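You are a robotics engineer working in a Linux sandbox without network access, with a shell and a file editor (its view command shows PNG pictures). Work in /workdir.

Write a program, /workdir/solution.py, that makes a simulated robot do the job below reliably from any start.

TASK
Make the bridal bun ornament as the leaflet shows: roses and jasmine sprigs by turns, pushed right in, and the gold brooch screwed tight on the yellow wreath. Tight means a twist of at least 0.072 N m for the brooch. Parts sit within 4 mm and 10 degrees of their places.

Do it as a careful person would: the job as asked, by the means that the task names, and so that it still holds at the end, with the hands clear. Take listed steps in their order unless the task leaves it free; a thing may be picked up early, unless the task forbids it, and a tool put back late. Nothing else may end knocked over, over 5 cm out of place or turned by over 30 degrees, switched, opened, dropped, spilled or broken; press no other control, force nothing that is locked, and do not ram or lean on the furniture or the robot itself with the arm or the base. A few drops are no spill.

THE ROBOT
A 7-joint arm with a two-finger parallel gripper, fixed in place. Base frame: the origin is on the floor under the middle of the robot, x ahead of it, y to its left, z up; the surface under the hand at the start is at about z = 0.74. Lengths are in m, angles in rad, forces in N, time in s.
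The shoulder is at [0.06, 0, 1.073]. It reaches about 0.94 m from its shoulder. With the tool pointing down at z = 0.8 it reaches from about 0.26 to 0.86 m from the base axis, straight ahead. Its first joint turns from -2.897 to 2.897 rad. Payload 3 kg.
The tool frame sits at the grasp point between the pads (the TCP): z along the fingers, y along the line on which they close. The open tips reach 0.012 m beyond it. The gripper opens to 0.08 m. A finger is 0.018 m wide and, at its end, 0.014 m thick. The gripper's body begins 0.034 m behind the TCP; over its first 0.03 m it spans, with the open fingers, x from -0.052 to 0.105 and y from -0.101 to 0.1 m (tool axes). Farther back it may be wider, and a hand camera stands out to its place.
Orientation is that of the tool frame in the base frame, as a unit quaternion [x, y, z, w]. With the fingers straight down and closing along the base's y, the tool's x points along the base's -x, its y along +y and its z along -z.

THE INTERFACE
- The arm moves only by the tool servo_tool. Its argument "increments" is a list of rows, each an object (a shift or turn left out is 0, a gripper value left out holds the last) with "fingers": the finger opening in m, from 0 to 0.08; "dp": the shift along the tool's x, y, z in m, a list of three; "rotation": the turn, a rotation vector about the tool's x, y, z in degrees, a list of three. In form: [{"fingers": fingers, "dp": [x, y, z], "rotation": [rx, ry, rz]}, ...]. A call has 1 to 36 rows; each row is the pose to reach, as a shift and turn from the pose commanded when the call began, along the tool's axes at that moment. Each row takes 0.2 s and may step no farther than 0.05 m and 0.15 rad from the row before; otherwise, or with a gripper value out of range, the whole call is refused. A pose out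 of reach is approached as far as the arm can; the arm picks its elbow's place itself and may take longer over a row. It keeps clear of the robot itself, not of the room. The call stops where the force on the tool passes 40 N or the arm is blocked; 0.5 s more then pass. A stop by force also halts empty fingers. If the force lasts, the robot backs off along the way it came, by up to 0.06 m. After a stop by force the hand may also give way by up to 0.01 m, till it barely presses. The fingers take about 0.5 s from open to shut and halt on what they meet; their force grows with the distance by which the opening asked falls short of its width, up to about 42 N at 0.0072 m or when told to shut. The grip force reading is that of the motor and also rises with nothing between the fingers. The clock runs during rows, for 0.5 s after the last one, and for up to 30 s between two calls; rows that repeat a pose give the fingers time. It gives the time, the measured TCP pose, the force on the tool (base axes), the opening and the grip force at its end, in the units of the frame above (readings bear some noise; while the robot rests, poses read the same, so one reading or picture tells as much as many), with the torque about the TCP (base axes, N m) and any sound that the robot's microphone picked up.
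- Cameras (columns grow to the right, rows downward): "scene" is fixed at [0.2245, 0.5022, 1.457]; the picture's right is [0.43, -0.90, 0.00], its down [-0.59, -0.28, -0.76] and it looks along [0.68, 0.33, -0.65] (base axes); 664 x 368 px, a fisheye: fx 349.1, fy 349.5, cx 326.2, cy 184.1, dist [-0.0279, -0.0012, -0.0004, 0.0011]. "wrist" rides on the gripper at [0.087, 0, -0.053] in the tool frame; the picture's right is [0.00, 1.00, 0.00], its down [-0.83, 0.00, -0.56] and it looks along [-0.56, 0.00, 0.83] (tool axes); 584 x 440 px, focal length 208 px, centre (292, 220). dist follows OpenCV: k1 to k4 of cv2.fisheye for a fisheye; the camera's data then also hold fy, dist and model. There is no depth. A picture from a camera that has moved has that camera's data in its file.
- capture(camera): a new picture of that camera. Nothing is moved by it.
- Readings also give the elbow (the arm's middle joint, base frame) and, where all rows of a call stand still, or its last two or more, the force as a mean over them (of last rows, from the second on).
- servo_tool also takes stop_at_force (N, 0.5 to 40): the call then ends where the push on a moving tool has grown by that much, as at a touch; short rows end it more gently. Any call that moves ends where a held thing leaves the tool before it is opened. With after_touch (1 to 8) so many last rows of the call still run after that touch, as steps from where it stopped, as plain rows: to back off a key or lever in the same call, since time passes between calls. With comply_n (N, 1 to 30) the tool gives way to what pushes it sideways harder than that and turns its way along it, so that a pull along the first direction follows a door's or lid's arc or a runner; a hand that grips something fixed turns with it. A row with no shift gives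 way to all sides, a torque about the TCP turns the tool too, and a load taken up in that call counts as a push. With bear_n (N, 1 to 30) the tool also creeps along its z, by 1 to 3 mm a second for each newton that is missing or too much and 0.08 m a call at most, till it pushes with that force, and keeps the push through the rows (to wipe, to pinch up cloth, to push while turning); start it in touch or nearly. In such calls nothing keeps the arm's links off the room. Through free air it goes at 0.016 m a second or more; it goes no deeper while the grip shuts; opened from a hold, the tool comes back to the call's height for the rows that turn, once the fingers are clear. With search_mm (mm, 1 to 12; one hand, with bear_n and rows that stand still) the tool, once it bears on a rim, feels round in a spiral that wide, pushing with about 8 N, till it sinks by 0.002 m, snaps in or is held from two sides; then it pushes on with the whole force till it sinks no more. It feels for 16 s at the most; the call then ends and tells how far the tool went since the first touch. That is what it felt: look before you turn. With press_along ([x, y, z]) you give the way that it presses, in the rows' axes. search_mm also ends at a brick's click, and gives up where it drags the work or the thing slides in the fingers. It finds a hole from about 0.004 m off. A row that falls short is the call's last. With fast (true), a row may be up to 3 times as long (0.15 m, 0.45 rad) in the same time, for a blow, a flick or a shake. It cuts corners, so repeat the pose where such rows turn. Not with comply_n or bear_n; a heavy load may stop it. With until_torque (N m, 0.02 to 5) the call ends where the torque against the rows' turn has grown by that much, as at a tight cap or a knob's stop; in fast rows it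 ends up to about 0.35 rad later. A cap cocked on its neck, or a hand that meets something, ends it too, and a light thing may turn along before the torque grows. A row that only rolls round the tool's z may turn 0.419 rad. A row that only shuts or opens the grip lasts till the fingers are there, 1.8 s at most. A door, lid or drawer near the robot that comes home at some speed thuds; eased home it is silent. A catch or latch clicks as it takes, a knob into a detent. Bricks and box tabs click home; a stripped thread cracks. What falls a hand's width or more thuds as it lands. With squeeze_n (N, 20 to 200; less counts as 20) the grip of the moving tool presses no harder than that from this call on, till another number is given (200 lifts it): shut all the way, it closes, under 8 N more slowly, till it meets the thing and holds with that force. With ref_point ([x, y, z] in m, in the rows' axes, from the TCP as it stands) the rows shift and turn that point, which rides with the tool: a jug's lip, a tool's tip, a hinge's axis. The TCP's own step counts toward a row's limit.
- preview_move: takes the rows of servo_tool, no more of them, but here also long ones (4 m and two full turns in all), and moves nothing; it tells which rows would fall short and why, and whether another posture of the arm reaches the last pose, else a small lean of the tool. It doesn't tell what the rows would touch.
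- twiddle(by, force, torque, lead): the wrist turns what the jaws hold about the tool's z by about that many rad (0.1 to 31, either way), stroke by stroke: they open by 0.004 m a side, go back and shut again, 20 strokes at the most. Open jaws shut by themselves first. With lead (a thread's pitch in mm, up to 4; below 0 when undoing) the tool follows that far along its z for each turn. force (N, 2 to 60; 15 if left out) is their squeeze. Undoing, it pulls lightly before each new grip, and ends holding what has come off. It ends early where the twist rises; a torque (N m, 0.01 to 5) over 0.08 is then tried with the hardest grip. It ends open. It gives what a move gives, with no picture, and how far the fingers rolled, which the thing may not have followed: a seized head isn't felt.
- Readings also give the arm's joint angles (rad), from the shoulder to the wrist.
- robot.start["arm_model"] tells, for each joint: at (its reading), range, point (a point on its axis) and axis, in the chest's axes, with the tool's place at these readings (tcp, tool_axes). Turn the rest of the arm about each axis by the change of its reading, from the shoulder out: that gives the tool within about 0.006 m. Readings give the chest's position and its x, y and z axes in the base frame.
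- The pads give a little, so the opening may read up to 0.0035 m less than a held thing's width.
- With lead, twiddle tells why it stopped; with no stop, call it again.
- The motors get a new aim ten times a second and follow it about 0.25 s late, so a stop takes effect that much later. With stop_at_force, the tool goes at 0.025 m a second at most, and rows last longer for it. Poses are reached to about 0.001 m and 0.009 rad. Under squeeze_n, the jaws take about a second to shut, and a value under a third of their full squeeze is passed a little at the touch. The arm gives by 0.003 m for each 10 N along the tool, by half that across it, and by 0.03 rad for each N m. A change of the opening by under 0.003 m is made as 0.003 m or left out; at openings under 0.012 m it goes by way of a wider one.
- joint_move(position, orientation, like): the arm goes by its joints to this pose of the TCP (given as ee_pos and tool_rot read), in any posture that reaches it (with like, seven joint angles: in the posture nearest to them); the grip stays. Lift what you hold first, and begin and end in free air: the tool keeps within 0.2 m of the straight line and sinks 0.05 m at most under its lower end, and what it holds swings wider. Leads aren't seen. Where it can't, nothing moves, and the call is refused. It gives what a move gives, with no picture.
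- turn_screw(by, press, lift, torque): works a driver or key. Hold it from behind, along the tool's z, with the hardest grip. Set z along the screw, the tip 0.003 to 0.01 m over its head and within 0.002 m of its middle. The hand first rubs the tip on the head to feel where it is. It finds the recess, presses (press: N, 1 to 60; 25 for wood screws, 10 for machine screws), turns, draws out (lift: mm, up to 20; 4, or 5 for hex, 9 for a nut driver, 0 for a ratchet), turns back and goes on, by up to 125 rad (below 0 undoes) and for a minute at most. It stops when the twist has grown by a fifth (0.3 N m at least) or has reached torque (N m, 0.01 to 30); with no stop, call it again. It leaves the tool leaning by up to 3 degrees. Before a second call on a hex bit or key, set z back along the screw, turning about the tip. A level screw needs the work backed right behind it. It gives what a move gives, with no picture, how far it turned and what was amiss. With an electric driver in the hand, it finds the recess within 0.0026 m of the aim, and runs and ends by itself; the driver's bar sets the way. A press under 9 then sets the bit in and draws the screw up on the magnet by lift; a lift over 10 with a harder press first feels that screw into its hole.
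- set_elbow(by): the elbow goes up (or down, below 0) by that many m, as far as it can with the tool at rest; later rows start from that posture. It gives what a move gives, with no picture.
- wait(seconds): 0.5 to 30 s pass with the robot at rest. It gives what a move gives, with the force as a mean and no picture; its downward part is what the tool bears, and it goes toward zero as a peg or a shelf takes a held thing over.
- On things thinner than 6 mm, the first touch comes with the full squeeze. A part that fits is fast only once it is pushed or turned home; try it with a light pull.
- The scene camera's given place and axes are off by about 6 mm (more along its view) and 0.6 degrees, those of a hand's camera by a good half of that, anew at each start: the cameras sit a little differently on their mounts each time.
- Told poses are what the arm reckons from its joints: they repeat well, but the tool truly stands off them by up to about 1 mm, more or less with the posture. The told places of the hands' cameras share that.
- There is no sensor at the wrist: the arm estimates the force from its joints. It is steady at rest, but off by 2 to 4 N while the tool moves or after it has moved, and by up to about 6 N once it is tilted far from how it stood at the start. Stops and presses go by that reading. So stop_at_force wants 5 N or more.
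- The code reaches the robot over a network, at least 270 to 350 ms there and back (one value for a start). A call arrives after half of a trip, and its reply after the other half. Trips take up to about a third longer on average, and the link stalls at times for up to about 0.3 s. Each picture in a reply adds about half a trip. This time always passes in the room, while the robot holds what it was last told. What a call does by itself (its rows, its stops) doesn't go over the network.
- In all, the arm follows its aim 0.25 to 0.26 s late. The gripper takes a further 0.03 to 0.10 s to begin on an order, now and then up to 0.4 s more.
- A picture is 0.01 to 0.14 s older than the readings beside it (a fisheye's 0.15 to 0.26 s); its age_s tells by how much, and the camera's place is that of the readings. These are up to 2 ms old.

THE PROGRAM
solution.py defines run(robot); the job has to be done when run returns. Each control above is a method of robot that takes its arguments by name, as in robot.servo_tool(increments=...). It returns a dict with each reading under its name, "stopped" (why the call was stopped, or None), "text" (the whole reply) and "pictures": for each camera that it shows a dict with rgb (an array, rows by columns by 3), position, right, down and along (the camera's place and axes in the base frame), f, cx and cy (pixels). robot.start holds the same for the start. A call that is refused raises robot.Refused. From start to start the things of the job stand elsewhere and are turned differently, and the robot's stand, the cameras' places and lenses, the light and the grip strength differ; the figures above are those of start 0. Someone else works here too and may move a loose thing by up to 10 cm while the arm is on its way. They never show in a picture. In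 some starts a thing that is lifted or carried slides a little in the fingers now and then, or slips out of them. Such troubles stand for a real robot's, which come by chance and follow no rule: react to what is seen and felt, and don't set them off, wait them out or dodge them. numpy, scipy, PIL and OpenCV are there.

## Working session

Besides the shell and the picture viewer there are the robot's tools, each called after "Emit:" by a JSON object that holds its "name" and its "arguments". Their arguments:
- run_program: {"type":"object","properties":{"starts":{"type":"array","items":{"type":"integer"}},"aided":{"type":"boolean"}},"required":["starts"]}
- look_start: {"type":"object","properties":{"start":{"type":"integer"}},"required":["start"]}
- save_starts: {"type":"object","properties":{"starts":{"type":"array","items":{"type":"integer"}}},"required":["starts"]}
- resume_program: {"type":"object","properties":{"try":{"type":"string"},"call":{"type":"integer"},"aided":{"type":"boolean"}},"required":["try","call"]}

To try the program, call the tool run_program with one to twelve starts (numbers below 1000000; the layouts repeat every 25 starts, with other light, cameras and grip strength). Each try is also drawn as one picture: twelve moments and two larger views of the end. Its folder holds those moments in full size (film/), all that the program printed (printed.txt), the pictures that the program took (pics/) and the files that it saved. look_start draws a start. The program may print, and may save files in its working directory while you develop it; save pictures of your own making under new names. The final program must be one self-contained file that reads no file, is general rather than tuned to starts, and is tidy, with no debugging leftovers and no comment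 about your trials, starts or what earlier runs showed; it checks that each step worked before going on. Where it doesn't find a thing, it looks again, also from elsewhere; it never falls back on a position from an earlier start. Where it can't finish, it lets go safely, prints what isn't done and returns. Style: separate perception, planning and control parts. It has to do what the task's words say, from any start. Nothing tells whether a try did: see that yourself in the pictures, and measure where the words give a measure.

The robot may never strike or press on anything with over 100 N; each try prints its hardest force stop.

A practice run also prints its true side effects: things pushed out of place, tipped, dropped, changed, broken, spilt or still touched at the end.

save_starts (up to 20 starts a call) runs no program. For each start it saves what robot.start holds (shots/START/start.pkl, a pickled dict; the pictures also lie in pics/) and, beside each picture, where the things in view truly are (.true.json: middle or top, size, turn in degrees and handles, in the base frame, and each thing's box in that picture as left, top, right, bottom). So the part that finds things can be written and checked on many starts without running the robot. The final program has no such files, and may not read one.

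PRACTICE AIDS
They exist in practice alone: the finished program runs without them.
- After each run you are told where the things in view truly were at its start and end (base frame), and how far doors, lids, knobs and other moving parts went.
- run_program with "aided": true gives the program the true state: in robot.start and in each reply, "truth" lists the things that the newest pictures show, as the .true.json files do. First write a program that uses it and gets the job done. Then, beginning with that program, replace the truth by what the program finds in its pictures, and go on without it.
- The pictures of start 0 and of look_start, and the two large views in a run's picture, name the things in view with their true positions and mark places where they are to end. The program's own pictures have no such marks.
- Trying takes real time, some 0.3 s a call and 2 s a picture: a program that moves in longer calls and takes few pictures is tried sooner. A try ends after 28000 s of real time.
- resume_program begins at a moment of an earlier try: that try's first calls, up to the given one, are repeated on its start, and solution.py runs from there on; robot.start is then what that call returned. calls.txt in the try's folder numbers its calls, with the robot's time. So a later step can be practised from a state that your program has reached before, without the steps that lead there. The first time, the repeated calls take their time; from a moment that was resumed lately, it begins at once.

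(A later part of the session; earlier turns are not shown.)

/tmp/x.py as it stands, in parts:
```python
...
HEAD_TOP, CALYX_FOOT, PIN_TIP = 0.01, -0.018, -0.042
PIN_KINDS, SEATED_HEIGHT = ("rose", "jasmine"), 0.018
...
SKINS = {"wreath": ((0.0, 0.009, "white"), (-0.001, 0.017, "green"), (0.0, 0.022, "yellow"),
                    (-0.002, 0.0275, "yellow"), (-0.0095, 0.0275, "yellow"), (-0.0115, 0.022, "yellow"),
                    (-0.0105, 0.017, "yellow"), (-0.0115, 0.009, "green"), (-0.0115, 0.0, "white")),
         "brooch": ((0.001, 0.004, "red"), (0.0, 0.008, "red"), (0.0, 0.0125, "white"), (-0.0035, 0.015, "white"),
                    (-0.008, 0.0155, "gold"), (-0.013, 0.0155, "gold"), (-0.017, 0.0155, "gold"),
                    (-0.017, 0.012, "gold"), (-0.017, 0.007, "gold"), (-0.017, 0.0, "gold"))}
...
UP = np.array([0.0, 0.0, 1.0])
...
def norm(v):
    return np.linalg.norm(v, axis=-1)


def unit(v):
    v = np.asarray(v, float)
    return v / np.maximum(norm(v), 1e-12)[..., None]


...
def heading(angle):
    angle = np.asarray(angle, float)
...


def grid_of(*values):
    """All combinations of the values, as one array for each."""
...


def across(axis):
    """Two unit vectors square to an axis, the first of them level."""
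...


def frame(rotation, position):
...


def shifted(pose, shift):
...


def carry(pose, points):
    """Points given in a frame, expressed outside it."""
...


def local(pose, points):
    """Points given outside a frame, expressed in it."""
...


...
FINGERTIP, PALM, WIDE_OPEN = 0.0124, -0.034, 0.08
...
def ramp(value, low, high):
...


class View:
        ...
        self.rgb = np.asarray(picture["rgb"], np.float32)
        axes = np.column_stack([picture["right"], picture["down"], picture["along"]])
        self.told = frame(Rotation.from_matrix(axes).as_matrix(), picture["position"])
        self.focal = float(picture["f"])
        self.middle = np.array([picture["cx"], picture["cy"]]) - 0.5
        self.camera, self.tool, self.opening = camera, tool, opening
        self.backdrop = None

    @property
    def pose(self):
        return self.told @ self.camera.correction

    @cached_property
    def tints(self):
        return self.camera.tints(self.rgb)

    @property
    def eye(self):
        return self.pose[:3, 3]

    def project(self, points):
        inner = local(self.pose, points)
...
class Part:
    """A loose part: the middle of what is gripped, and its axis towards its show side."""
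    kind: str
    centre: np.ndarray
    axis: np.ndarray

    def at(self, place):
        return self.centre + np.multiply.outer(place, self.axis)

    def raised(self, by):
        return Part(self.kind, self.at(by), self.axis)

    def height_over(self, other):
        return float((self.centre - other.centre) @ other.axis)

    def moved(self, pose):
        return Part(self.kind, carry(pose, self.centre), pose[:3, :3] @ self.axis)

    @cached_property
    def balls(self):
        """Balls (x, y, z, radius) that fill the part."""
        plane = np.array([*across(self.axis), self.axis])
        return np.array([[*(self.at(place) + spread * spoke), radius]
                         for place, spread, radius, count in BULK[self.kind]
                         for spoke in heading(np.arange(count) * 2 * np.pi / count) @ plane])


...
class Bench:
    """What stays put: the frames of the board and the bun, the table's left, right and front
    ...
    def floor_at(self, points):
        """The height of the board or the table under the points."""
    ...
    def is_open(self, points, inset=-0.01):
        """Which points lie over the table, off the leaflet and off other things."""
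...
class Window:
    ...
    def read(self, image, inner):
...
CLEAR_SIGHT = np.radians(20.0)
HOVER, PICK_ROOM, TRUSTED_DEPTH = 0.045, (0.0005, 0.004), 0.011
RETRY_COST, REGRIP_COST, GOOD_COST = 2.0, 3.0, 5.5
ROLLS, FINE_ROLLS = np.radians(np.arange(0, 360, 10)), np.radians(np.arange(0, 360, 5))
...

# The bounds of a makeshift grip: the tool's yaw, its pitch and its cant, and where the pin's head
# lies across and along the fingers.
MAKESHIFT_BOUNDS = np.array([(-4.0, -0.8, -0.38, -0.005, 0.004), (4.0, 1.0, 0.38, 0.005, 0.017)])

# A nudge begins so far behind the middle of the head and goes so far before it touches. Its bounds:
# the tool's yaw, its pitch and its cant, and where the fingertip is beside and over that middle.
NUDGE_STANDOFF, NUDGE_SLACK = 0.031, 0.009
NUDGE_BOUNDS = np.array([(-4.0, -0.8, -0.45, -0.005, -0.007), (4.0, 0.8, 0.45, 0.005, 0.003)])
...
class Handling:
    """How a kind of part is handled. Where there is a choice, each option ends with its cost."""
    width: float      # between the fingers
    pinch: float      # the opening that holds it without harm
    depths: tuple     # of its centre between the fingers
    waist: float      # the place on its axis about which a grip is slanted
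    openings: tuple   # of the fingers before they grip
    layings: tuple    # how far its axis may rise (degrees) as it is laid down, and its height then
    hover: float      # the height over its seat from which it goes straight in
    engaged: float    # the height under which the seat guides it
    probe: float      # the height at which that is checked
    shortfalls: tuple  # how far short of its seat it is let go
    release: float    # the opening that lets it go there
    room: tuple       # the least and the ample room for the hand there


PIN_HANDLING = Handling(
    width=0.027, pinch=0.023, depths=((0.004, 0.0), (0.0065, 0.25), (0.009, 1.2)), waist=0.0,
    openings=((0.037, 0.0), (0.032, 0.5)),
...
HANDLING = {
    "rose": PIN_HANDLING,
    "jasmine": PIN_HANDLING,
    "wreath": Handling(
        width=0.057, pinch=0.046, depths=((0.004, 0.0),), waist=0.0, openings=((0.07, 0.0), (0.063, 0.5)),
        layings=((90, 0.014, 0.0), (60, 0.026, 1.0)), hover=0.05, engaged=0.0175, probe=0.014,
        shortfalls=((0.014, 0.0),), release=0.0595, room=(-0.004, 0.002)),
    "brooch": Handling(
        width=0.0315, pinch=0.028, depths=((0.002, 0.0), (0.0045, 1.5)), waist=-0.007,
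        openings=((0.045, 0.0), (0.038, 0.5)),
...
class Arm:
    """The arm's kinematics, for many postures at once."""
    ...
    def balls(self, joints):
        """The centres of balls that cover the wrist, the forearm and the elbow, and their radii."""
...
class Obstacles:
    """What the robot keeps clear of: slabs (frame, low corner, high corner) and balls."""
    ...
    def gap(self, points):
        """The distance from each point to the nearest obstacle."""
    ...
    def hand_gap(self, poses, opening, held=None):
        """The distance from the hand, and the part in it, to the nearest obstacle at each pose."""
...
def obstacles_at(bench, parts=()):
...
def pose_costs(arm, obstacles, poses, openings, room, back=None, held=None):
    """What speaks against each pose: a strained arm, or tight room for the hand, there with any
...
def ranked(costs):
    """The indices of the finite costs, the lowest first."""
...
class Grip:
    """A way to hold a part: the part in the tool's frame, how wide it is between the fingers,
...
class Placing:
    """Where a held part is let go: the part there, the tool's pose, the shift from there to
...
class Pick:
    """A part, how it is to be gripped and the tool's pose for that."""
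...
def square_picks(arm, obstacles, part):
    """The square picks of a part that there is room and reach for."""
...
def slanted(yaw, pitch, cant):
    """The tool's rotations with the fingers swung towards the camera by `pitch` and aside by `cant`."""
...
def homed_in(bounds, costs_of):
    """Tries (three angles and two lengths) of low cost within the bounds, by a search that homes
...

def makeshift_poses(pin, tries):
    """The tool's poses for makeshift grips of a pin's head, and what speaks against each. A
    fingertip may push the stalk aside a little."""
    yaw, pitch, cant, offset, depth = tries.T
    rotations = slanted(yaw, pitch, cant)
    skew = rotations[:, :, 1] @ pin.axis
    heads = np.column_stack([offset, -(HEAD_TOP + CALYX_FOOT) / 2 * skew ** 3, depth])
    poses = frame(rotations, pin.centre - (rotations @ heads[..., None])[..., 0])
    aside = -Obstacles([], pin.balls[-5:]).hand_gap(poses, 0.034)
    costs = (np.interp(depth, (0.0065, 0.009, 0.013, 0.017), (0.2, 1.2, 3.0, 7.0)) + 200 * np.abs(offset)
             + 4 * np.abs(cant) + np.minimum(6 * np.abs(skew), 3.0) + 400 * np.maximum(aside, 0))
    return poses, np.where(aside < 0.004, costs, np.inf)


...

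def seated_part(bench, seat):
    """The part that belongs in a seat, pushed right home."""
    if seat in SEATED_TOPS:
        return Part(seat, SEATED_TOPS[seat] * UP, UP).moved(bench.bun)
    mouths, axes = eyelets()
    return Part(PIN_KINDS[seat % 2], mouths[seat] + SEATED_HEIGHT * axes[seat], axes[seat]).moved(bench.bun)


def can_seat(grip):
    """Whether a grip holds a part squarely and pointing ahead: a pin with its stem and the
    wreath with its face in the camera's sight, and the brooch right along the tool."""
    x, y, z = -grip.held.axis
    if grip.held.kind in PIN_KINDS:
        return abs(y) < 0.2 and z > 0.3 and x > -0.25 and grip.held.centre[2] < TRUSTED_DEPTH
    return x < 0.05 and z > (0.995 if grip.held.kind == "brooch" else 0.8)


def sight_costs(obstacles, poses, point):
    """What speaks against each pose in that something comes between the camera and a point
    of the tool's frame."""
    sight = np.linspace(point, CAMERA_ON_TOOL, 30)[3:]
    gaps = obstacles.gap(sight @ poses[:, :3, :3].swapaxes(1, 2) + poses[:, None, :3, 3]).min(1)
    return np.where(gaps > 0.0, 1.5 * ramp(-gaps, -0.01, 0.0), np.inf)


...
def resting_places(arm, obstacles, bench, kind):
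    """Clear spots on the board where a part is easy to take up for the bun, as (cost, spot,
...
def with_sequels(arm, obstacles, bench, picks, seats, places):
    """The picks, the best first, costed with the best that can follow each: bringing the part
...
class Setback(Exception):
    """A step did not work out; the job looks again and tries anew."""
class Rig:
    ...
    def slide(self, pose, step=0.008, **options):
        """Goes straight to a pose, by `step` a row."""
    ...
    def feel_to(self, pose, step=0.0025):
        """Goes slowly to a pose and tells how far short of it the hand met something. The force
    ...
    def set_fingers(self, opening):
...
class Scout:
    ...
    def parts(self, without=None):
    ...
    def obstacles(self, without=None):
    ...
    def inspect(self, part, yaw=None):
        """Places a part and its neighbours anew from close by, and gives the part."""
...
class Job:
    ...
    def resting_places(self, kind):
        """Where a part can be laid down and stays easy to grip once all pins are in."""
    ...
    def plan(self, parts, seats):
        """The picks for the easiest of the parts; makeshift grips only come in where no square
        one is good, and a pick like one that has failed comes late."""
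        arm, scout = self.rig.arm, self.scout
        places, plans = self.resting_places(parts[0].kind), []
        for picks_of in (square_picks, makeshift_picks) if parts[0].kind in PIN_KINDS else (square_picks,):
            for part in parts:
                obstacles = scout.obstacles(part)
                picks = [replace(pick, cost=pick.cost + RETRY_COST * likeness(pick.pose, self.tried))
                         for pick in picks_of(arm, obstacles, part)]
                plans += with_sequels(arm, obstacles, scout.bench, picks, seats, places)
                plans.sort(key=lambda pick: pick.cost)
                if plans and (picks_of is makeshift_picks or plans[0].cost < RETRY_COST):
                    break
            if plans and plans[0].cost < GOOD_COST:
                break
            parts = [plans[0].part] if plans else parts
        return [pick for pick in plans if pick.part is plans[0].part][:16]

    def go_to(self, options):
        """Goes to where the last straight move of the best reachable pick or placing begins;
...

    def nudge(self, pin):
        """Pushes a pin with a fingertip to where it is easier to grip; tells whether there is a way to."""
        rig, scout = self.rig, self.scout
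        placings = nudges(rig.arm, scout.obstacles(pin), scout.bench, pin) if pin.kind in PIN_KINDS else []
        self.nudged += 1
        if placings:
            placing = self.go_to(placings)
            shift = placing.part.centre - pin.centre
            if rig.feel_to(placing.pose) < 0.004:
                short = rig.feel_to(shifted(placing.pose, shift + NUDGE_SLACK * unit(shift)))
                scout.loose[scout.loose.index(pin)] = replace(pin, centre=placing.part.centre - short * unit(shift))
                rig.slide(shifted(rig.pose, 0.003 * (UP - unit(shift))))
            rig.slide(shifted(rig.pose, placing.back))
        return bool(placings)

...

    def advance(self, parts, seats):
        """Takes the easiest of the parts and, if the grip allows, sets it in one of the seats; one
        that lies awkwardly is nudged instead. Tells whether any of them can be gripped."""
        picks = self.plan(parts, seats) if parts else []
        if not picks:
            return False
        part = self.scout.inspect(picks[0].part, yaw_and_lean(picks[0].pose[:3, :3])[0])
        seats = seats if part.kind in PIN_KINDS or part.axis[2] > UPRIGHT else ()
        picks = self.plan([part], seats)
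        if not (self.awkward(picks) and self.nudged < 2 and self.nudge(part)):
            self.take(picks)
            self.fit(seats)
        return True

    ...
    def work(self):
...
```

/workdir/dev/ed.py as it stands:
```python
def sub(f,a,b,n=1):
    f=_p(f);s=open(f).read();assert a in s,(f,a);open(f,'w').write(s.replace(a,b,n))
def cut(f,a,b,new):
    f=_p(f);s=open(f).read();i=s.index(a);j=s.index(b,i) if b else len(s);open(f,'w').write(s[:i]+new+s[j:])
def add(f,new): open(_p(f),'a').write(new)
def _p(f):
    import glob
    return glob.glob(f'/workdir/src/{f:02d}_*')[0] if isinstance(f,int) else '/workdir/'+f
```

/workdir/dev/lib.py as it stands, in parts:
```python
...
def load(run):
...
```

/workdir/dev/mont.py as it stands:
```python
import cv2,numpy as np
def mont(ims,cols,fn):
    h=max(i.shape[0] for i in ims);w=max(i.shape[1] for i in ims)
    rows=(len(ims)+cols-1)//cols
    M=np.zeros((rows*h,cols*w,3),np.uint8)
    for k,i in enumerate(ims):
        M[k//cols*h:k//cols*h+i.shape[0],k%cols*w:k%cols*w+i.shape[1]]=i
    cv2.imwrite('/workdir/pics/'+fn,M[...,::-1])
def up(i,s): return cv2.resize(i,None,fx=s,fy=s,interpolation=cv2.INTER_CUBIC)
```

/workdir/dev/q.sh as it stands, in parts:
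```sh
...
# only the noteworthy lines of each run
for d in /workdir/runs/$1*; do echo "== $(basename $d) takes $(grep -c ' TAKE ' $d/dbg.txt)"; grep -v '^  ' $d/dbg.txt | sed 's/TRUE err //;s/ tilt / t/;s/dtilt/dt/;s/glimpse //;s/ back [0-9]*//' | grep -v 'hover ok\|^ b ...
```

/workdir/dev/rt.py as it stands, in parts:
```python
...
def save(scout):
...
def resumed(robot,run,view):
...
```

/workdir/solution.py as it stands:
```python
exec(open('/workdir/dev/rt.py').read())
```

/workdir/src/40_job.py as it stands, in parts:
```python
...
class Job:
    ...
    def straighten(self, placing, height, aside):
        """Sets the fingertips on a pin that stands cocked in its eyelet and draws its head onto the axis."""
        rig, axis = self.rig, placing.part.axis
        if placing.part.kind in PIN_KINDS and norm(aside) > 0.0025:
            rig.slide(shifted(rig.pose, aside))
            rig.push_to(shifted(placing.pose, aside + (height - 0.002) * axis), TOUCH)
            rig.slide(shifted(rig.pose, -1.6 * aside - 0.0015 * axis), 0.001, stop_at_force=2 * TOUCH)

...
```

```bash
cd /workdir && python - <<'E'
exec(open('dev/ed.py').read())
sub(12,'''    def raised(self, by):''','''    @property
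    def middle(self):
        """The middle of the pin's head, or of the wreath's or the brooch's body."""
        return self.at(SKINS[self.kind][-1][0] / 2 if self.kind in SKINS else 0.0)

    def raised(self, by):''')
sub(12,'"""A loose part: the middle of what is gripped, and its axis towards its show side."""','"""A part: the middle of a pin\'s head or of the others\' top, and its axis towards its show side."""')
cut(24,"def makeshift_poses(","def seated_part(",'''def makeshift_poses(part, tries):
    """The tool's poses for makeshift grips of a part's middle, and what speaks against each. A
    fingertip may push a stalk aside a little; the wreath and the brooch are taken by their rims."""
    yaw, pitch, cant, offset, depth = tries.T
    rotations = slanted(yaw, pitch, cant)
    skew = rotations[:, :, 1] @ part.axis
    middles = np.column_stack([offset, -(HEAD_TOP + CALYX_FOOT) / 2 * skew ** 3, depth])
    poses = frame(rotations, part.middle - (rotations @ middles[..., None])[..., 0])
    costs = (np.interp(depth, (0.0065, 0.009, 0.013, 0.017), (0.2, 1.2, 3.0, 7.0)) + 200 * np.abs(offset)
             + 4 * np.abs(cant) + np.minimum(6 * np.abs(skew), 3.0))
    if part.kind not in PIN_KINDS:
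        return poses, np.where(np.abs(skew) < 0.15, costs, np.inf)
    aside = -Obstacles([], part.balls[-5:]).hand_gap(poses, 0.034)
    return poses, np.where(aside < 0.004, costs + 400 * np.maximum(aside, 0), np.inf)


def makeshift_picks(arm, obstacles, part):
    """Picks of a part from any side."""
    how = HANDLING[part.kind]

    def costs_of(tries, least):
        poses, doubts = makeshift_poses(part, tries)
        return 0.15 * doubts + pose_costs(arm, obstacles, poses, (how.openings[-1][0], how.pinch),
                                          (least, PICK_ROOM[1]), HOVER * UP)

    poses, doubts = makeshift_poses(part, homed_in(MAKESHIFT_BOUNDS, costs_of))
    picks = []
    for opening, narrow in how.openings:
        costs = pose_costs(arm, obstacles, poses, (opening, how.pinch), PICK_ROOM, HOVER * UP) + doubts + narrow
        picks += [Pick(part, Grip(part.moved(np.linalg.inv(poses[k])), how.width, how.pinch, opening, doubts[k]),
                       poses[k], costs[k]) for k in ranked(costs)[:40]]
    return picks


def roominess(arm, obstacles, part, shift):
    """About the share of the hand's bearings in which it has room to grip a part after a shift."""
    yaw, pitch = grid_of(ROLLS, np.radians(np.arange(-42, 43, 7)))
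    rotations = slanted(yaw, pitch, 0 * yaw)
    poses = frame(rotations, part.centre + shift - 0.008 * rotations[:, :, 2])
    ease = ramp(obstacles.hand_gap(poses, HANDLING[part.kind].width + 0.007), -0.006, 0.003) ** 3
    reached = np.isfinite(pose_costs(arm, obstacles, poses[ease > 0], (), PICK_ROOM))
    return ease[ease > 0] @ reached / len(poses)


def nudge_start(part, way):
    """Where the fingertip stands before it pushes a part along `way`."""
    return part.middle - (HANDLING[part.kind].width / 2 + NUDGE_STANDOFF) * way


def roomier_shifts(arm, obstacles, bench, part):
    """Free, level shifts that take a part to where it is easier to grip, as (cost, shift). A
    pin's stalk swings out of the way."""
    here, shifts = roominess(arm, obstacles, part, 0.0), []
    body = part.balls[:6] if part.kind in PIN_KINDS else part.balls
    for way, length in product(heading(ROLLS) @ bench.leaflet[:3, :3].T, (0.03, 0.055, 0.08)):
        trail = body[:, None, :3] + 0.002 * UP + np.outer(np.linspace(0.0, length, 12), way)
        gaps = np.min(obstacles.gap(trail) - body[:, 3:], axis=0)
        if (gaps.min() > min(gaps[0] - 0.001, -0.002) and obstacles.gap(nudge_start(part, way) + 0.009 * UP) > 0.005
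                and bench.is_open(part.middle + length * way, 0.045)):
            there = roominess(arm, obstacles, part, length * way)
            if there > 1.5 * here:
                shifts.append((15 * length - np.log(there) + max(-way @ part.axis, 0.0), length * way))
    return sorted(shifts, key=lambda option: option[0])


def nudge_poses(arm, obstacles, part, shift, side, tries, least):
    """The tool's poses that set a fingertip down behind a part's middle, and what speaks against
    pushing it from there by `shift`. `side` names one of the open fingers; 0 is both, shut."""
    yaw, pitch, cant, offset, height = tries.T
    rotations, opening, way = slanted(yaw, pitch, cant), abs(side) * WIDE_OPEN, unit(shift)
    tips = nudge_start(part, way) + np.outer(offset, across(way)[0]) + np.outer(height, UP)
    poses = frame(rotations, tips - rotations @ [0.0, side * (opening / 2 + 0.007), FINGERTIP])
    askew = np.arccos(np.abs(way @ rotations[:, :, :2]).max(1))
    costs = np.where(askew < 0.55, 3 * askew + 200 * np.abs(offset) + 2 * ramp(height, -0.005, 0.003), np.inf)
    with_part, stroke = Obstacles(obstacles.slabs, np.vstack([obstacles.balls, part.balls])), shift + NUDGE_SLACK * way
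    for share in np.linspace(0.0, 1.0, 7):
        free, back = np.isfinite(costs), None if 0 < share < 1 else HOVER * UP
        costs[free] += pose_costs(arm, obstacles if share else with_part, shifted(poses[free], share * stroke),
                                  (opening,), (least, PICK_ROOM[1]), back) / 2
    return poses, costs


def nudges(arm, obstacles, bench, part):
    """The ways to push a part to a better spot: the part there, and the pose where the push begins."""
    placings = []
    for (cost, shift), side in product(roomier_shifts(arm, obstacles, bench, part)[:12], (-1, 0, 1)):
        rate = partial(nudge_poses, arm, obstacles, part, shift, side)
        poses, costs = rate(homed_in(NUDGE_BOUNDS, lambda tries, least: rate(tries, least)[1]), PICK_ROOM[0])
        placings += [Placing(Part(part.kind, part.centre + shift, part.axis), poses[k], HOVER * UP,
                             abs(side) * WIDE_OPEN, cost + costs[k]) for k in ranked(costs)[:1]]
        if len(placings) > 7:
            break
    return placings


''')
sub(20,"NUDGE_STANDOFF, NUDGE_SLACK = 0.031, 0.009","NUDGE_STANDOFF, NUDGE_SLACK = 0.0175, 0.009")
sub(20,"so far behind the middle of the head and","so far behind a part and")
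sub(20,"beside and over that middle.","beside and over the part's middle.")
sub(20,"where the pin's head\n","where the part's middle\n")
cut(40,"    def nudge(self, pin):","    def advance(",'''    def nudge(self, part):
        """Pushes a part with a fingertip to where it is easier to grip; tells whether there is a way to."""
        rig, scout = self.rig, self.scout
        placings = nudges(rig.arm, scout.obstacles(part), scout.bench, part)
        self.nudged += 1
        if placings:
            placing = self.go_to(placings)
            shift = placing.part.centre - part.centre
            if rig.feel_to(placing.pose) < 0.004:
                short = rig.feel_to(shifted(placing.pose, shift + NUDGE_SLACK * unit(shift)))
                scout.loose[scout.loose.index(part)] = replace(part, centre=placing.part.centre - short * unit(shift))
                rig.slide(shifted(rig.pose, 0.003 * (UP - unit(shift))))
            rig.slide(shifted(rig.pose, placing.back))
        return bool(placings)

    def awkward(self, picks):
        """Whether the best of the picks is too shallow to trust, or picks there have failed twice."""
        if not picks:
            return True
        held, spot = picks[0].grip.held, picks[0].pose[:3, 3]
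        return (held.middle[2] > HANDLING[held.kind].trusted
                or sum(norm(pose[:3, 3] - spot) < 0.015 for pose in self.tried) > 1)

''')
sub(40,"for picks_of in (square_picks, makeshift_picks) if parts[0].kind in PIN_KINDS else (square_picks,):","for picks_of in (square_picks, makeshift_picks):")
sub(20,"HOVER, PICK_ROOM, TRUSTED_DEPTH = 0.045, (0.0005, 0.004), 0.011","HOVER, PICK_ROOM = 0.045, (0.0005, 0.004)")
sub(20,"    waist: float ","    trusted: float    # the depth of its middle beyond which a grip is unsure\n    waist: float ")
sub(20,"(0.009, 1.2)), waist=0.0,","(0.009, 1.2)), trusted=0.011, waist=0.0,")
sub(20,'''depths=((0.004, 0.0),), waist=0.0, openings=((0.07, 0.0), (0.063, 0.5)),
''','''depths=((0.004, 0.0),), trusted=0.0125, waist=0.0,
        openings=((0.07, 0.0), (0.063, 0.5)),
''')
sub(20,"(0.0045, 1.5)), waist=-0.007,","(0.0045, 1.5)), trusted=0.015, waist=-0.007,")
cut(24,"    x, y, z = -grip.held.axis\n","def sight_costs",'''    held, (x, y, z) = grip.held, -grip.held.axis
    if held.middle[2] > HANDLING[held.kind].trusted:
        return False
    if held.kind == "brooch":
        return z > 0.999 and norm(held.centre[:2]) < 0.0015
    return abs(y) < 0.2 and (z > 0.8 and x < 0.05 if held.kind == "wreath" else z > 0.3 and x > -0.25)


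''')
E
python dev/build.py /tmp/x.py; cat > dev/m1.py <<'E'
exec(open('/workdir/dev/lib.py').read())
w=pickle.load(open(f'/workdir/runs/{sys.argv[2]}/world.pkl','rb'));B=Bench(**w[0]);arm=Arm(w[3])
kind=sys.argv[1];O=obstacles_at(B,[seated_part(B,s) for s in range(10)]);bare=obstacles_at(B);places=resting_places(arm,O,B,kind)
h={'wreath':0.0115,'brooch':0.0165}[kind];t0=time.time();g=np.random.default_rng(1);n=0
for x,y in [(-.1018,-.0243)]+list(g.uniform((-.2,-.11),(.2,.19),(260,2))):
    c=carry(B.board,[x,y,0]);c[2]=B.floor_at(c)+h;p=Part(kind,c,UP)
    if (bare.gap(p.balls[:,:3])-p.balls[:,3]).min()<-0.0035 or not B.is_open(c): continue
    n+=1
    if square_picks(arm,O,p): continue
    m=with_sequels(arm,O,B,makeshift_picks(arm,O,p),[kind],places);s='m%.0f'%(m[0].grip.held.middle[2]*1000) if m else ''
    if not m or m[0].grip.held.middle[2]>HANDLING[kind].trusted: s+=' n%d'%len(nudges(arm,O,B,p))
    print('(%.0f,%.0f) %s;'%(x*1000,y*1000,s),end=' ')
print(n,round(time.time()-t0))
E
python dev/m1.py wreath 051_start68 > /tmp/a & python dev/m1.py brooch 051_start68 > /tmp/b; wait; cat /tmp/a /tmp/b; grep ' 99[0-9]\.' runs/051_start68/calls.txt
```

```text
lines 2536 unused [] long []
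(-48,108) m11; (35,142) m10; (-15,155) m13 n8; (-31,165) m13 n8; (21,168) m12; 89 30
(5,175) m17 n8; (-137,176) m12; (-20,177) m16 n6; (-15,155) m11; (-11,130)  n4; (-31,165) m11; 154 63
473 991.9 s servo_tool
474 992.2 s capture
```

```bash
cd /workdir && cat > dev/t2.py <<'E'
exec(open('/workdir/dev/lib.py').read())
w=pickle.load(open('/workdir/runs/051_start68/world.pkl','rb'));B=Bench(**w[0]);arm=Arm(w[3]);P=[Part(**p) for p in w[1]]
O=obstacles_at(B,[seated_part(B,s) for s in range(10)]+P[:1]);p=P[1];places=resting_places(arm,obstacles_at(B,[seated_part(B,s) for s in range(10)]+P),B,'wreath')
print('places',len(places),{tuple(np.round(local(B.board,q[1])[:2],3).tolist()) for q in places})
for f in (square_picks,makeshift_picks):
    k=f(arm,O,p);m=with_sequels(arm,O,B,k,['wreath'],places);print(f.__name__,len(k),len(m),[(round(float(q.cost),1),q.grip.held.axis,q.grip.held.middle) for q in m[:2]])
print([(round(float(q.cost),1),local(B.board,q.part.centre)) for q in nudges(arm,O,B,p)[:2]])
E
python dev/t2.py
```

```text
places 35 {(-0.25, 0.075), (0.275, 0.075), (0.25, -0.075), (-0.25, -0.075), (0.275, -0.075), (-0.275, -0.075), (0.25, 0.075)}
square_picks 0 0 []
makeshift_picks 80 50 [(3.8, array([ 0.3145,  0.0006, -0.9493]), array([-0.0042,  0.    ,  0.0112])), (3.8, array([ 0.3115,  0.0025, -0.9503]), array([0.0007, 0.    , 0.0119]))]
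[(5.3, array([-0.0957, -0.0537,  0.0113])), (5.9, array([-0.0957, -0.0537,  0.0113]))]
```

```bash
cd /workdir && cat > dev/s22.py <<'E'
exec(open('/workdir/dev/rt.py').read())
import os
def run(robot):
    j=resumed(robot,'051_start68',136);s=j.scout;fs=j.free_seats;j.free_seats=lambda k:[] if k=='brooch' else fs(k)
    try:
        if os.path.exists('/workdir/dev/flag'): j.nudge(s.inspect([p for p in s.loose if p.kind=='wreath'][0]))
        j.work()
    finally: save(s)
E
rm -f dev/flag; echo "exec(open('/workdir/dev/s22.py').read())" > solution.py
for s in 67 70 71 83; do echo == $s; grep -v '^  view\|^  [0-9.]* \(inspect\|tour\|sight_bun\|feels\)' runs/051_start$s/dbg.txt | sed 's/TRUE err //;s/dtilt/dt/' | grep -B5 'SETBACK.*\(go in\|met some\|free way\|slid\)' | cut -c1-95 | grep -v SEATS; done
```

```text
== 67
862s v110 FIT 3 tilt 25 c2.0 lean 42 back 42
 glimpse 110 held ok 0.00 0.80 d[1.0,0.1,0.3] a45d6>a48d7 [-2.3,0.2,-3.5] dt 1 (24)
  864.6 bring_home w23.9/2.1 F[-2,-1,0] err [0.6,-0.2,0.4] 0.3    
  867.1 bring_home w23.8/1.2 F[-2,-1,2] err [-0.1,-0.1,-0.4] 0.4    
 slide 111 7.8 [5.1,0.1,1.4] dt 1 (24)
867s v112 SETBACK the jasmine does not go in
== 70
558s v64 TAKE rose [-86,177,0] tilt 139 a-170k38d9 c14.6 lean 25 [0.1,-0.1,-0.3] dt 1 (138)
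 glimpse 64 hover ok 0.94 1.00 d[-0.3,-0.4,1.0] a-170k38d49>a-170k38d50 [0.1,-0.1,0.3] dt 1 (13
  561.8 take w36.7/0.5 F[-1,0,0] err [11.3,0.7,20.2] 0.7 stopped in row 13: the force on the to
  562.9 take w36.7/0.0 F[2,1,-3] err [-2.0,-0.3,-0.5] 0.6    
  564.7 take w36.7/0.0 F[0,0,-1] err [10.9,-0.0,21.1] 0.4 stopped in row 4: the force on the to
565s v65 SETBACK the hand met something on its way down
  566.2 take w36.7/0.1 F[0,1,-2] err [0.1,-0.3,0.1] 0.4    
  577.3 ready_fingers w37.1/0.2 F[1,2,-1]     
577s v67 SETBACK there is no free way
== 71
  930.2 take w22.9/0.1 F[-2,-1,-2] err [0.6,-0.2,0.3] 0.2    
 bun 2 ('[0.0,0.2,-0.0]', -0.0) E[0.5,-0.8]-0.1 blooms E[1.4,-1.3]0.1
  946.6 fit w22.9/0.1 F[1,-1,2] err [0.2,1.0,-0.1] 0.6    
947s v114 FIT 1 tilt 25 c0.9 lean 42 back 42
 glimpse 115 held NONE 0.00 0.15 d[0.3,-0.2,0.2] a35d7>a36d7 [1.9,-29.9,-71.6] dt -1 (26)
951s v116 SETBACK the jasmine has slid in the fingers
== 83
689s v84 FIT 7 tilt 25 c1.0 lean 38 back 42
 glimpse 84 held ok 0.00 0.92 d[1.2,-0.1,1.5] a35d7>a31d8 [1.4,-0.9,-4.6] dt 0 (25)
  691.6 bring_home w23.3/1.3 F[0,-2,1] err [0.1,0.3,-0.4] 0.2    
  694.0 bring_home w23.5/1.5 F[0,-1,2] err [1.1,-0.0,0.7] 0.2    
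 slide 85 6.6 [5.4,-0.8,4.2] dt 0 (25)
694s v86 SETBACK the jasmine does not go in
```

Emit:
{"name": "resume_program", "arguments": {"try": "051_start68", "call": 474, "aided": true}}

```text
start 68: the program ran to its end; ended at 1063 s after 40 calls; force stops 0; side effects: none; picture: runs/052_start68/film.png
truly, at the start (base frame, m): rose pin middle [0.338, 0.384, 0.766], turned 141.0 degrees; jasmine sprig middle [0.467, 0.449, 0.78], turned -5.0 degrees; rose pin middle [0.239, 0.812, 0.765], turned -79.0 degrees; jasmine sprig middle [0.404, 0.668, 0.757], turned 78.0 degrees; rose pin middle [0.324, 0.441, 0.765], turned 58.0 degrees; jasmine sprig middle [0.347, 0.706, 0.765], turned -155.0 degrees; rose pin middle [0.276, 0.46, 0.756], turned -113.0 degrees; jasmine sprig middle [0.39, 0.42, 0.765], turned 124.0 degrees; rose pin middle [0.131, 0.809, 0.766], turned -165.0 degrees; jasmine sprig middle [0.499, 0.33, 0.765], turned 87.0 degrees; crown wreath middle [0.177, 0.739, 0.768], turned -45.0 degrees; brooch middle [0.563, 0.354, 0.771], turned 135.0 degrees; bun pad middle [0.379, 0.552, 0.793], turned -45.0 degrees; bun board middle [0.372, 0.544, 0.759], turned -45.0 degrees
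truly, at the end (base frame, m): rose pin middle [0.412, 0.519, 0.81], turned -71.0 degrees; jasmine sprig middle [0.425, 0.544, 0.81], turned 50.0 degrees; rose pin middle [0.333, 0.559, 0.81], turned -62.0 degrees; jasmine sprig middle [0.347, 0.584, 0.81], turned 58.0 degrees; rose pin middle [0.358, 0.51, 0.81], turned -97.0 degrees; jasmine sprig middle [0.338, 0.531, 0.811], turned 33.0 degrees; rose pin middle [0.372, 0.597, 0.81], turned -2.0 degrees; jasmine sprig middle [0.4, 0.592, 0.81], turned 58.0 degrees; rose pin middle [0.42, 0.573, 0.81], turned -126.0 degrees; jasmine sprig middle [0.386, 0.507, 0.811], turned -75.0 degrees; crown wreath middle [0.379, 0.551, 0.821], turned -19.0 degrees; brooch middle [0.563, 0.354, 0.771], turned 135.0 degrees; bun pad middle [0.379, 0.552, 0.793], turned -45.0 degrees; bun board middle [0.372, 0.544, 0.759], turned -45.0 degrees; bun ornament leaflet middle [0.578, 0.752, 0.873], turned -43.0 degrees
```

```bash
cd /workdir; grep -v '^  \|bun 2' runs/052*/dbg.txt | cut -c1-125; touch dev/flag
```

```text
1006s v2 TAKE wreath [-102,-24,11] tilt 0 a-18d7 c6.6 lean 18 TRUE err [-0.2,0.1,-0.8] dtilt 0 (0)
 glimpse 2 hover ok  d[-0.3,-0.3,-0.1] a-18d49>a-18d49 TRUE err [-0.5,0.1,0.7] dtilt 0 (0)
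1019s v3 LAY_DOWN [-275,-75,14] tilt 0 c0.1 lean 18 back 45
1034s v5 TAKE wreath [-275,-75,11] tilt 0 a-0d4 c1.5 lean 0 TRUE err [-0.3,0.2,-0.6] dtilt 0 (0)
 glimpse 5 hover ok  d[-0.5,-0.4,0.0] a0d49>a0d49 TRUE err [-0.2,0.3,0.6] dtilt 0 (0)
1050s v8 FIT wreath tilt 0 c0.7 lean 0 back 36
 glimpse 8 held ok  d[-0.9,-0.5,-0.0] a-0d5>a-0d5 TRUE err [-0.2,0.6,0.0] dtilt 0 (0)
 glimpse 9 held ok  d[-0.5,0.1,-0.0] a-0d5>a-0d5 TRUE err [-0.8,-0.4,0.9] dtilt 0 (0)
1062s v12 SEATS 8:-0.3 4:-0.3~2.3 6:-0.3 2:-0.5~2.3 1:0.1 0:-0.3~2.1 3:0.2 9:-0.1 7:0.2 5:-0.2 wreath:-1.2 
```

Emit:
{"name": "resume_program", "arguments": {"try": "051_start68", "call": 474, "aided": true}}

```text
start 68: the program ran to its end; ended at 1087 s after 36 calls; force stops 0; side effects: none; picture: runs/053_start68/film.png
truly, at the start (base frame, m): rose pin middle [0.338, 0.384, 0.766], turned 141.0 degrees; jasmine sprig middle [0.467, 0.449, 0.78], turned -5.0 degrees; rose pin middle [0.239, 0.812, 0.765], turned -79.0 degrees; jasmine sprig middle [0.404, 0.668, 0.757], turned 78.0 degrees; rose pin middle [0.324, 0.441, 0.765], turned 58.0 degrees; jasmine sprig middle [0.347, 0.706, 0.765], turned -155.0 degrees; rose pin middle [0.276, 0.46, 0.756], turned -113.0 degrees; jasmine sprig middle [0.39, 0.42, 0.765], turned 124.0 degrees; rose pin middle [0.131, 0.809, 0.766], turned -165.0 degrees; jasmine sprig middle [0.499, 0.33, 0.765], turned 87.0 degrees; crown wreath middle [0.177, 0.739, 0.768], turned -45.0 degrees; brooch middle [0.563, 0.354, 0.771], turned 135.0 degrees; bun pad middle [0.379, 0.552, 0.793], turned -45.0 degrees; bun board middle [0.372, 0.544, 0.759], turned -45.0 degrees
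truly, at the end (base frame, m): rose pin middle [0.412, 0.519, 0.81], turned -67.0 degrees; jasmine sprig middle [0.424, 0.545, 0.811], turned 50.0 degrees; rose pin middle [0.333, 0.559, 0.81], turned -61.0 degrees; jasmine sprig middle [0.346, 0.584, 0.81], turned 57.0 degrees; rose pin middle [0.358, 0.51, 0.81], turned -97.0 degrees; jasmine sprig middle [0.338, 0.531, 0.811], turned 33.0 degrees; rose pin middle [0.372, 0.597, 0.81], turned -2.0 degrees; jasmine sprig middle [0.4, 0.592, 0.81], turned 58.0 degrees; rose pin middle [0.42, 0.573, 0.81], turned -126.0 degrees; jasmine sprig middle [0.386, 0.507, 0.811], turned -75.0 degrees; crown wreath middle [0.379, 0.552, 0.821], turned 33.0 degrees; bun pad middle [0.379, 0.552, 0.793], turned -45.0 degrees; bun board middle [0.372, 0.544, 0.759], turned -45.0 degrees; bun ornament leaflet middle [0.578, 0.752, 0.873], turned -43.0 degrees
```

```bash
cd /workdir; grep -v '^  \|bun 2\|glimpse' runs/053*/dbg.txt | cut -c1-125; rm dev/flag
```

```text
1033s v2 NUDGE [-101,-55,10] tilt 0 c5.2 lean 19 back 45
1059s v4 TAKE wreath [-99,-53,11] tilt 0 a-0d4 c1.8 lean 0 TRUE err [-0.1,-0.0,-0.8] dtilt 0 (0)
1074s v7 FIT wreath tilt 0 c1.1 lean 0 back 36
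1087s v11 SEATS 8:0.3~2.3 4:-0.6~2.9 6:0.4~2.2 2:-0.2 1:-0.2~2.3 0:-0.1 3:-0.3 9:0.5 7:0.9 5:0.7 wreath:-1.0 
```

```bash
cd /workdir && python - <<'E'
exec(open('dev/ed.py').read())
sub(40,"PIN_KINDS and norm(aside) > 0.0025:","PIN_KINDS and height > 0.0035 and norm(aside) > 0.0025:")
E
cat > dev/s23.py <<'E'
exec(open('/workdir/dev/rt.py').read())
MAX_SETBACKS=20;MAX_STEPS=95
_bh=Job.bring_home;N={}
def bring_home(self,placing):
    k=placing.part.kind;N[k]=N.get(k,0)+1;rig=self.rig;g=np.random.default_rng(int(rig.reply['clock']*10))
    if (k,N[k]) in (('rose',4),('jasmine',4),('wreath',1),('brooch',1)):
        top=carry(self.scout.bench.bun,0*UP);c=rig.held.moved(rig.pose).centre
        d=(top-c)*[1,1,0]*0.6+0.012*UP if k in PIN_KINDS else 0.014*heading(g.uniform(0,6.3))
        rig.slide(shifted(rig.pose,d));rig.set_fingers(rig.grip.width+0.02);rig.slide(shifted(rig.pose,0.03*UP));rig.grip=None
        raise Setback('DROP '+k)
    return _bh(self,placing)
Job.bring_home=bring_home
E
echo "exec(open('/workdir/dev/s23.py').read())" > solution.py
```

```text
(no output)
```

Emit:
{"name": "run_program", "arguments": {"starts": [62,63,69,84,86], "aided": true}}

```text
start 62: the program ran to its end; ended at 1319 s after 599 calls; force stops 0; side effects: none; picture: runs/054_start62/film.png
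truly, at the start (base frame, m): rose pin middle [0.316, 0.387, 0.749], turned -87.0 degrees; jasmine sprig middle [0.465, 0.311, 0.765], turned -67.0 degrees; rose pin middle [0.218, 0.768, 0.757], turned -176.0 degrees; jasmine sprig middle [0.366, 0.623, 0.765], turned -139.0 degrees; rose pin middle [0.311, 0.658, 0.765], turned 95.0 degrees; jasmine sprig middle [0.292, 0.744, 0.778], turned 163.0 degrees; rose pin middle [0.418, 0.356, 0.776], turned -44.0 degrees; jasmine sprig middle [0.354, 0.316, 0.766], turned 138.0 degrees; rose pin middle [0.2, 0.557, 0.765], turned -147.0 degrees; jasmine sprig middle [0.575, 0.38, 0.765], turned -97.0 degrees; crown wreath middle [0.213, 0.704, 0.768], turned -45.0 degrees; brooch middle [0.598, 0.318, 0.771], turned 135.0 degrees; bun pad middle [0.414, 0.516, 0.793], turned -45.0 degrees; bun board middle [0.407, 0.509, 0.759], turned -45.0 degrees
truly, at the end (base frame, m): rose pin middle [0.368, 0.523, 0.81], turned -173.0 degrees; jasmine sprig middle [0.421, 0.47, 0.81], turned -63.0 degrees; rose pin middle [0.447, 0.483, 0.81], turned 79.0 degrees; jasmine sprig middle [0.435, 0.556, 0.811], turned -111.0 degrees; rose pin middle [0.407, 0.562, 0.81], turned -133.0 degrees; jasmine sprig middle [0.374, 0.495, 0.811], turned 122.0 degrees; rose pin middle [0.456, 0.537, 0.81], turned -127.0 degrees; jasmine sprig middle [0.381, 0.548, 0.811], turned -122.0 degrees; rose pin middle [0.393, 0.474, 0.81], turned -30.0 degrees; jasmine sprig middle [0.46, 0.508, 0.81], turned -161.0 degrees; crown wreath middle [0.432, 0.516, 0.829], turned -89.0 degrees; brooch middle [0.598, 0.318, 0.771], turned 135.0 degrees; bun pad middle [0.414, 0.516, 0.793], turned -45.0 degrees; bun board middle [0.407, 0.509, 0.759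], turned -45.0 degrees; bun ornament leaflet middle [0.624, 0.709, 0.873], turned -42.0 degrees
Trying again: DROP rose.
Trying again: DROP jasmine.
Trying again: DROP wreath.
Not done: 1 x wreath not fitted, 1 x brooch not fitted.

start 63: the program ran to its end; ended at 1188 s after 564 calls; force stops 0; side effects: none; picture: runs/054_start63/film.png
truly, at the start (base frame, m): rose pin middle [0.694, 0.274, 0.765], turned -175.0 degrees; jasmine sprig middle [0.535, 0.306, 0.765], turned -162.0 degrees; rose pin middle [0.385, 0.66, 0.765], turned -29.0 degrees; jasmine sprig middle [0.405, 0.609, 0.765], turned -54.0 degrees; rose pin middle [0.577, 0.496, 0.757], turned 95.0 degrees; jasmine sprig middle [0.348, 0.7, 0.765], turned 62.0 degrees; rose pin middle [0.395, 0.387, 0.765], turned -174.0 degrees; jasmine sprig middle [0.416, 0.296, 0.766], turned 73.0 degrees; rose pin middle [0.336, 0.344, 0.749], turned 103.0 degrees; jasmine sprig middle [0.468, 0.208, 0.749], turned 124.0 degrees; crown wreath middle [0.248, 0.668, 0.768], turned -45.0 degrees; brooch middle [0.634, 0.283, 0.771], turned 135.0 degrees
truly, at the end (base frame, m): rose pin middle [0.404, 0.488, 0.81], turned -60.0 degrees; jasmine sprig middle [0.496, 0.474, 0.811], turned 90.0 degrees; rose pin middle [0.483, 0.448, 0.81], turned 50.0 degrees; jasmine sprig middle [0.418, 0.513, 0.81], turned -61.0 degrees; rose pin middle [0.429, 0.439, 0.81], turned 83.0 degrees; jasmine sprig middle [0.457, 0.436, 0.81], turned -98.0 degrees; rose pin middle [0.491, 0.502, 0.81], turned 113.0 degrees; jasmine sprig middle [0.41, 0.46, 0.811], turned 54.0 degrees; rose pin middle [0.443, 0.527, 0.81], turned 118.0 degrees; jasmine sprig middle [0.471, 0.521, 0.811],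 turned -42.0 degrees; crown wreath middle [0.465, 0.486, 0.829], turned -73.0 degrees; brooch middle [0.634, 0.283, 0.771], turned 135.0 degrees; bun pad middle [0.45, 0.481, 0.793], turned -45.0 degrees; bun board middle [0.443, 0.474, 0.759], turned -45.0 degrees; bun ornament leaflet middle [0.653, 0.683, 0.873], turned -39.0 degrees
Trying again: DROP rose.
Trying again: DROP jasmine.
Trying again: DROP wreath.
Not done: 1 x wreath not fitted, 1 x brooch not fitted.

start 69: the program ran to its end; ended at 1557 s after 683 calls; force stops 0; side effects: none; picture: runs/054_start69/film.png
truly, at the start (base frame, m): rose pin middle [0.544, 0.527, 0.765], turned -5.0 degrees; jasmine sprig middle [0.432, 0.484, 0.78], turned -5.0 degrees; rose pin middle [0.178, 0.706, 0.765], turned 67.0 degrees; jasmine sprig middle [0.265, 0.732, 0.765], turned -168.0 degrees; rose pin middle [0.109, 0.548, 0.753], turned 70.0 degrees; jasmine sprig middle [0.246, 0.786, 0.765], turned -140.0 degrees; rose pin middle [0.238, 0.646, 0.765], turned 31.0 degrees; jasmine sprig middle [0.268, 0.399, 0.766], turned 38.0 degrees; rose pin middle [0.247, 0.495, 0.764], turned -161.0 degrees; jasmine sprig middle [0.387, 0.288, 0.749], turned 8.0 degrees; crown wreath middle [0.142, 0.774, 0.768], turned -45.0 degrees; brooch middle [0.528, 0.389, 0.771], turned 135.0 degrees; bun pad middle [0.344, 0.587, 0.793], turned -45.0 degrees
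truly, at the end (base frame, m): rose pin middle [0.385, 0.608, 0.81], turned 113.0 degrees; jasmine sprig middle [0.312, 0.619, 0.811], turned -24.0 degrees; rose pin middle [0.298, 0.594, 0.81], turned -87.0 degrees; jasmine sprig middle [0.303, 0.567, 0.811], turned 34.0 degrees; rose pin middle [0.323, 0.546, 0.81], turned -32.0 degrees; jasmine sprig middle [0.364, 0.628, 0.81], turned -50.0 degrees; rose pin middle [0.377, 0.554, 0.81], turned -69.0 degrees; jasmine sprig middle [0.351, 0.542, 0.81], turned 22.0 degrees; rose pin middle [0.337, 0.633, 0.81], turned 33.0 degrees; jasmine sprig middle [0.389, 0.58, 0.81], turned 39.0 degrees; crown wreath middle [0.334, 0.578, 0.831], turned 142.0 degrees; brooch middle [0.528, 0.389, 0.771], turned 135.0 degrees; bun pad middle [0.344, 0.587, 0.793], turned -45.0 degrees; bun board middle [0.337, 0.58, 0.759], turned -45.0 degrees; bun ornament leaflet middle [0.54, 0.759, 0.873], turned -42.0 degrees
Trying again: DROP rose.
Trying again: the jasmine does not go in.
Trying again: DROP jasmine.
Trying again: DROP wreath.
Trying again: the wreath is not where it was.
Trying again: the wreath is not where it was.
Trying again: the wreath is not where it was.
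Trying again: the wreath is not where it was.
Not done: 1 x wreath not fitted, 1 x brooch not fitted.

start 84: the program ran to its end; ended at 1184 s after 550 calls; force stops 0; side effects: none; picture: runs/054_start84/film.png
truly, at the start (base frame, m): rose pin middle [0.553, 0.16, 0.765], turned -123.0 degrees; jasmine sprig middle [0.495, 0.386, 0.765], turned -138.0 degrees; rose pin middle [0.161, 0.692, 0.764], turned -11.0 degrees; jasmine sprig middle [0.411, 0.679, 0.749], turned -97.0 degrees; rose pin middle [0.17, 0.469, 0.766], turned -129.0 degrees; jasmine sprig middle [0.294, 0.608, 0.78], turned 155.0 degrees; rose pin middle [0.449, 0.301, 0.78], turned -158.0 degrees; jasmine sprig middle [0.376, 0.265, 0.749], turned -149.0 degrees; rose pin middle [0.374, 0.621, 0.765], turned 161.0 degrees; jasmine sprig middle [0.521, 0.228, 0.765], turned 164.0 degrees; crown wreath middle [0.213, 0.633, 0.768], turned -45.0 degrees; brooch middle [0.598, 0.247, 0.771], turned 135.0 degrees; bun pad middle [0.414, 0.445, 0.793], turned -45.0 degrees; bun board middle [0.407, 0.438, 0.759], turned -45.0 degrees
truly, at the end (base frame, m): rose pin middle [0.394, 0.404, 0.81], turned -31.0 degrees; jasmine sprig middle [0.373, 0.425, 0.81], turned 31.0 degrees; rose pin middle [0.456, 0.467, 0.81], turned 167.0 degrees; jasmine sprig middle [0.422, 0.4, 0.81], turned -33.0 degrees; rose pin middle [0.447, 0.413, 0.81], turned -17.0 degrees; jasmine sprig middle [0.435, 0.487, 0.811], turned -145.0 degrees; rose pin middle [0.369, 0.453, 0.81], turned 176.0 degrees; jasmine sprig middle [0.459, 0.438, 0.811], turned 11.0 degrees; rose pin middle [0.407, 0.491, 0.81], turned -23.0 degrees; jasmine sprig middle [0.383, 0.478, 0.811], turned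 -28.0 degrees; crown wreath middle [0.43, 0.449, 0.83], turned -30.0 degrees; brooch middle [0.598, 0.247, 0.771], turned 135.0 degrees; bun pad middle [0.414, 0.445, 0.793], turned -45.0 degrees; bun board middle [0.407, 0.438, 0.759], turned -45.0 degrees; bun ornament leaflet middle [0.588, 0.66, 0.873], turned -48.0 degrees
Trying again: DROP rose.
Trying again: DROP jasmine.
Trying again: DROP wreath.
Not done: 1 x wreath not fitted, 1 x brooch not fitted.

start 86: the program ran to its end; ended at 1231 s after 564 calls; force stops 0; side effects: none; picture: runs/054_start86/film.png
truly, at the start (base frame, m): rose pin middle [0.588, 0.392, 0.765], turned 141.0 degrees; jasmine sprig middle [0.467, 0.449, 0.78], turned -5.0 degrees; rose pin middle [0.151, 0.626, 0.765], turned 115.0 degrees; jasmine sprig middle [0.282, 0.662, 0.765], turned -94.0 degrees; rose pin middle [0.23, 0.798, 0.765], turned -7.0 degrees; jasmine sprig middle [0.318, 0.749, 0.778], turned -68.0 degrees; rose pin middle [0.434, 0.658, 0.754], turned 87.0 degrees; jasmine sprig middle [0.414, 0.396, 0.78], turned -125.0 degrees; rose pin middle [0.25, 0.46, 0.749], turned 175.0 degrees; jasmine sprig middle [0.413, 0.344, 0.757], turned -27.0 degrees; crown wreath middle [0.177, 0.739, 0.768], turned -45.0 degrees; brooch middle [0.563, 0.354, 0.771], turned 135.0 degrees
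truly, at the end (base frame, m): rose pin middle [0.412, 0.519, 0.81], turned 34.0 degrees; jasmine sprig middle [0.4, 0.593, 0.81], turned 176.0 degrees; rose pin middle [0.358, 0.511, 0.81], turned -60.0 degrees; jasmine sprig middle [0.387, 0.507, 0.81], turned -64.0 degrees; rose pin middle [0.372, 0.598, 0.81], turned -176.0 degrees; jasmine sprig middle [0.339, 0.531, 0.811], turned 65.0 degrees; rose pin middle [0.421, 0.573, 0.81], turned 86.0 degrees; jasmine sprig middle [0.425, 0.545, 0.81], turned -91.0 degrees; rose pin middle [0.334, 0.559, 0.81], turned -51.0 degrees; jasmine sprig middle [0.347, 0.584, 0.81], turned 87.0 degrees; crown wreath middle [0.383, 0.565, 0.83], turned -107.0 degrees; brooch middle [0.563, 0.354, 0.771], turned 135.0 degrees; bun pad middle [0.379, 0.552, 0.793], turned -45.0 degrees; bun board middle [0.372, 0.545, 0.759], turned -45.0 degrees; bun ornament leaflet middle [0.533, 0.744, 0.873], turned -45.0 degrees
Trying again: DROP rose.
Trying again: the jasmine does not go in.
Trying again: DROP jasmine.
Trying again: DROP wreath.
Trying again: there is no room for the hand.
Not done: 1 x wreath not fitted, 1 x brooch not fitted.
```

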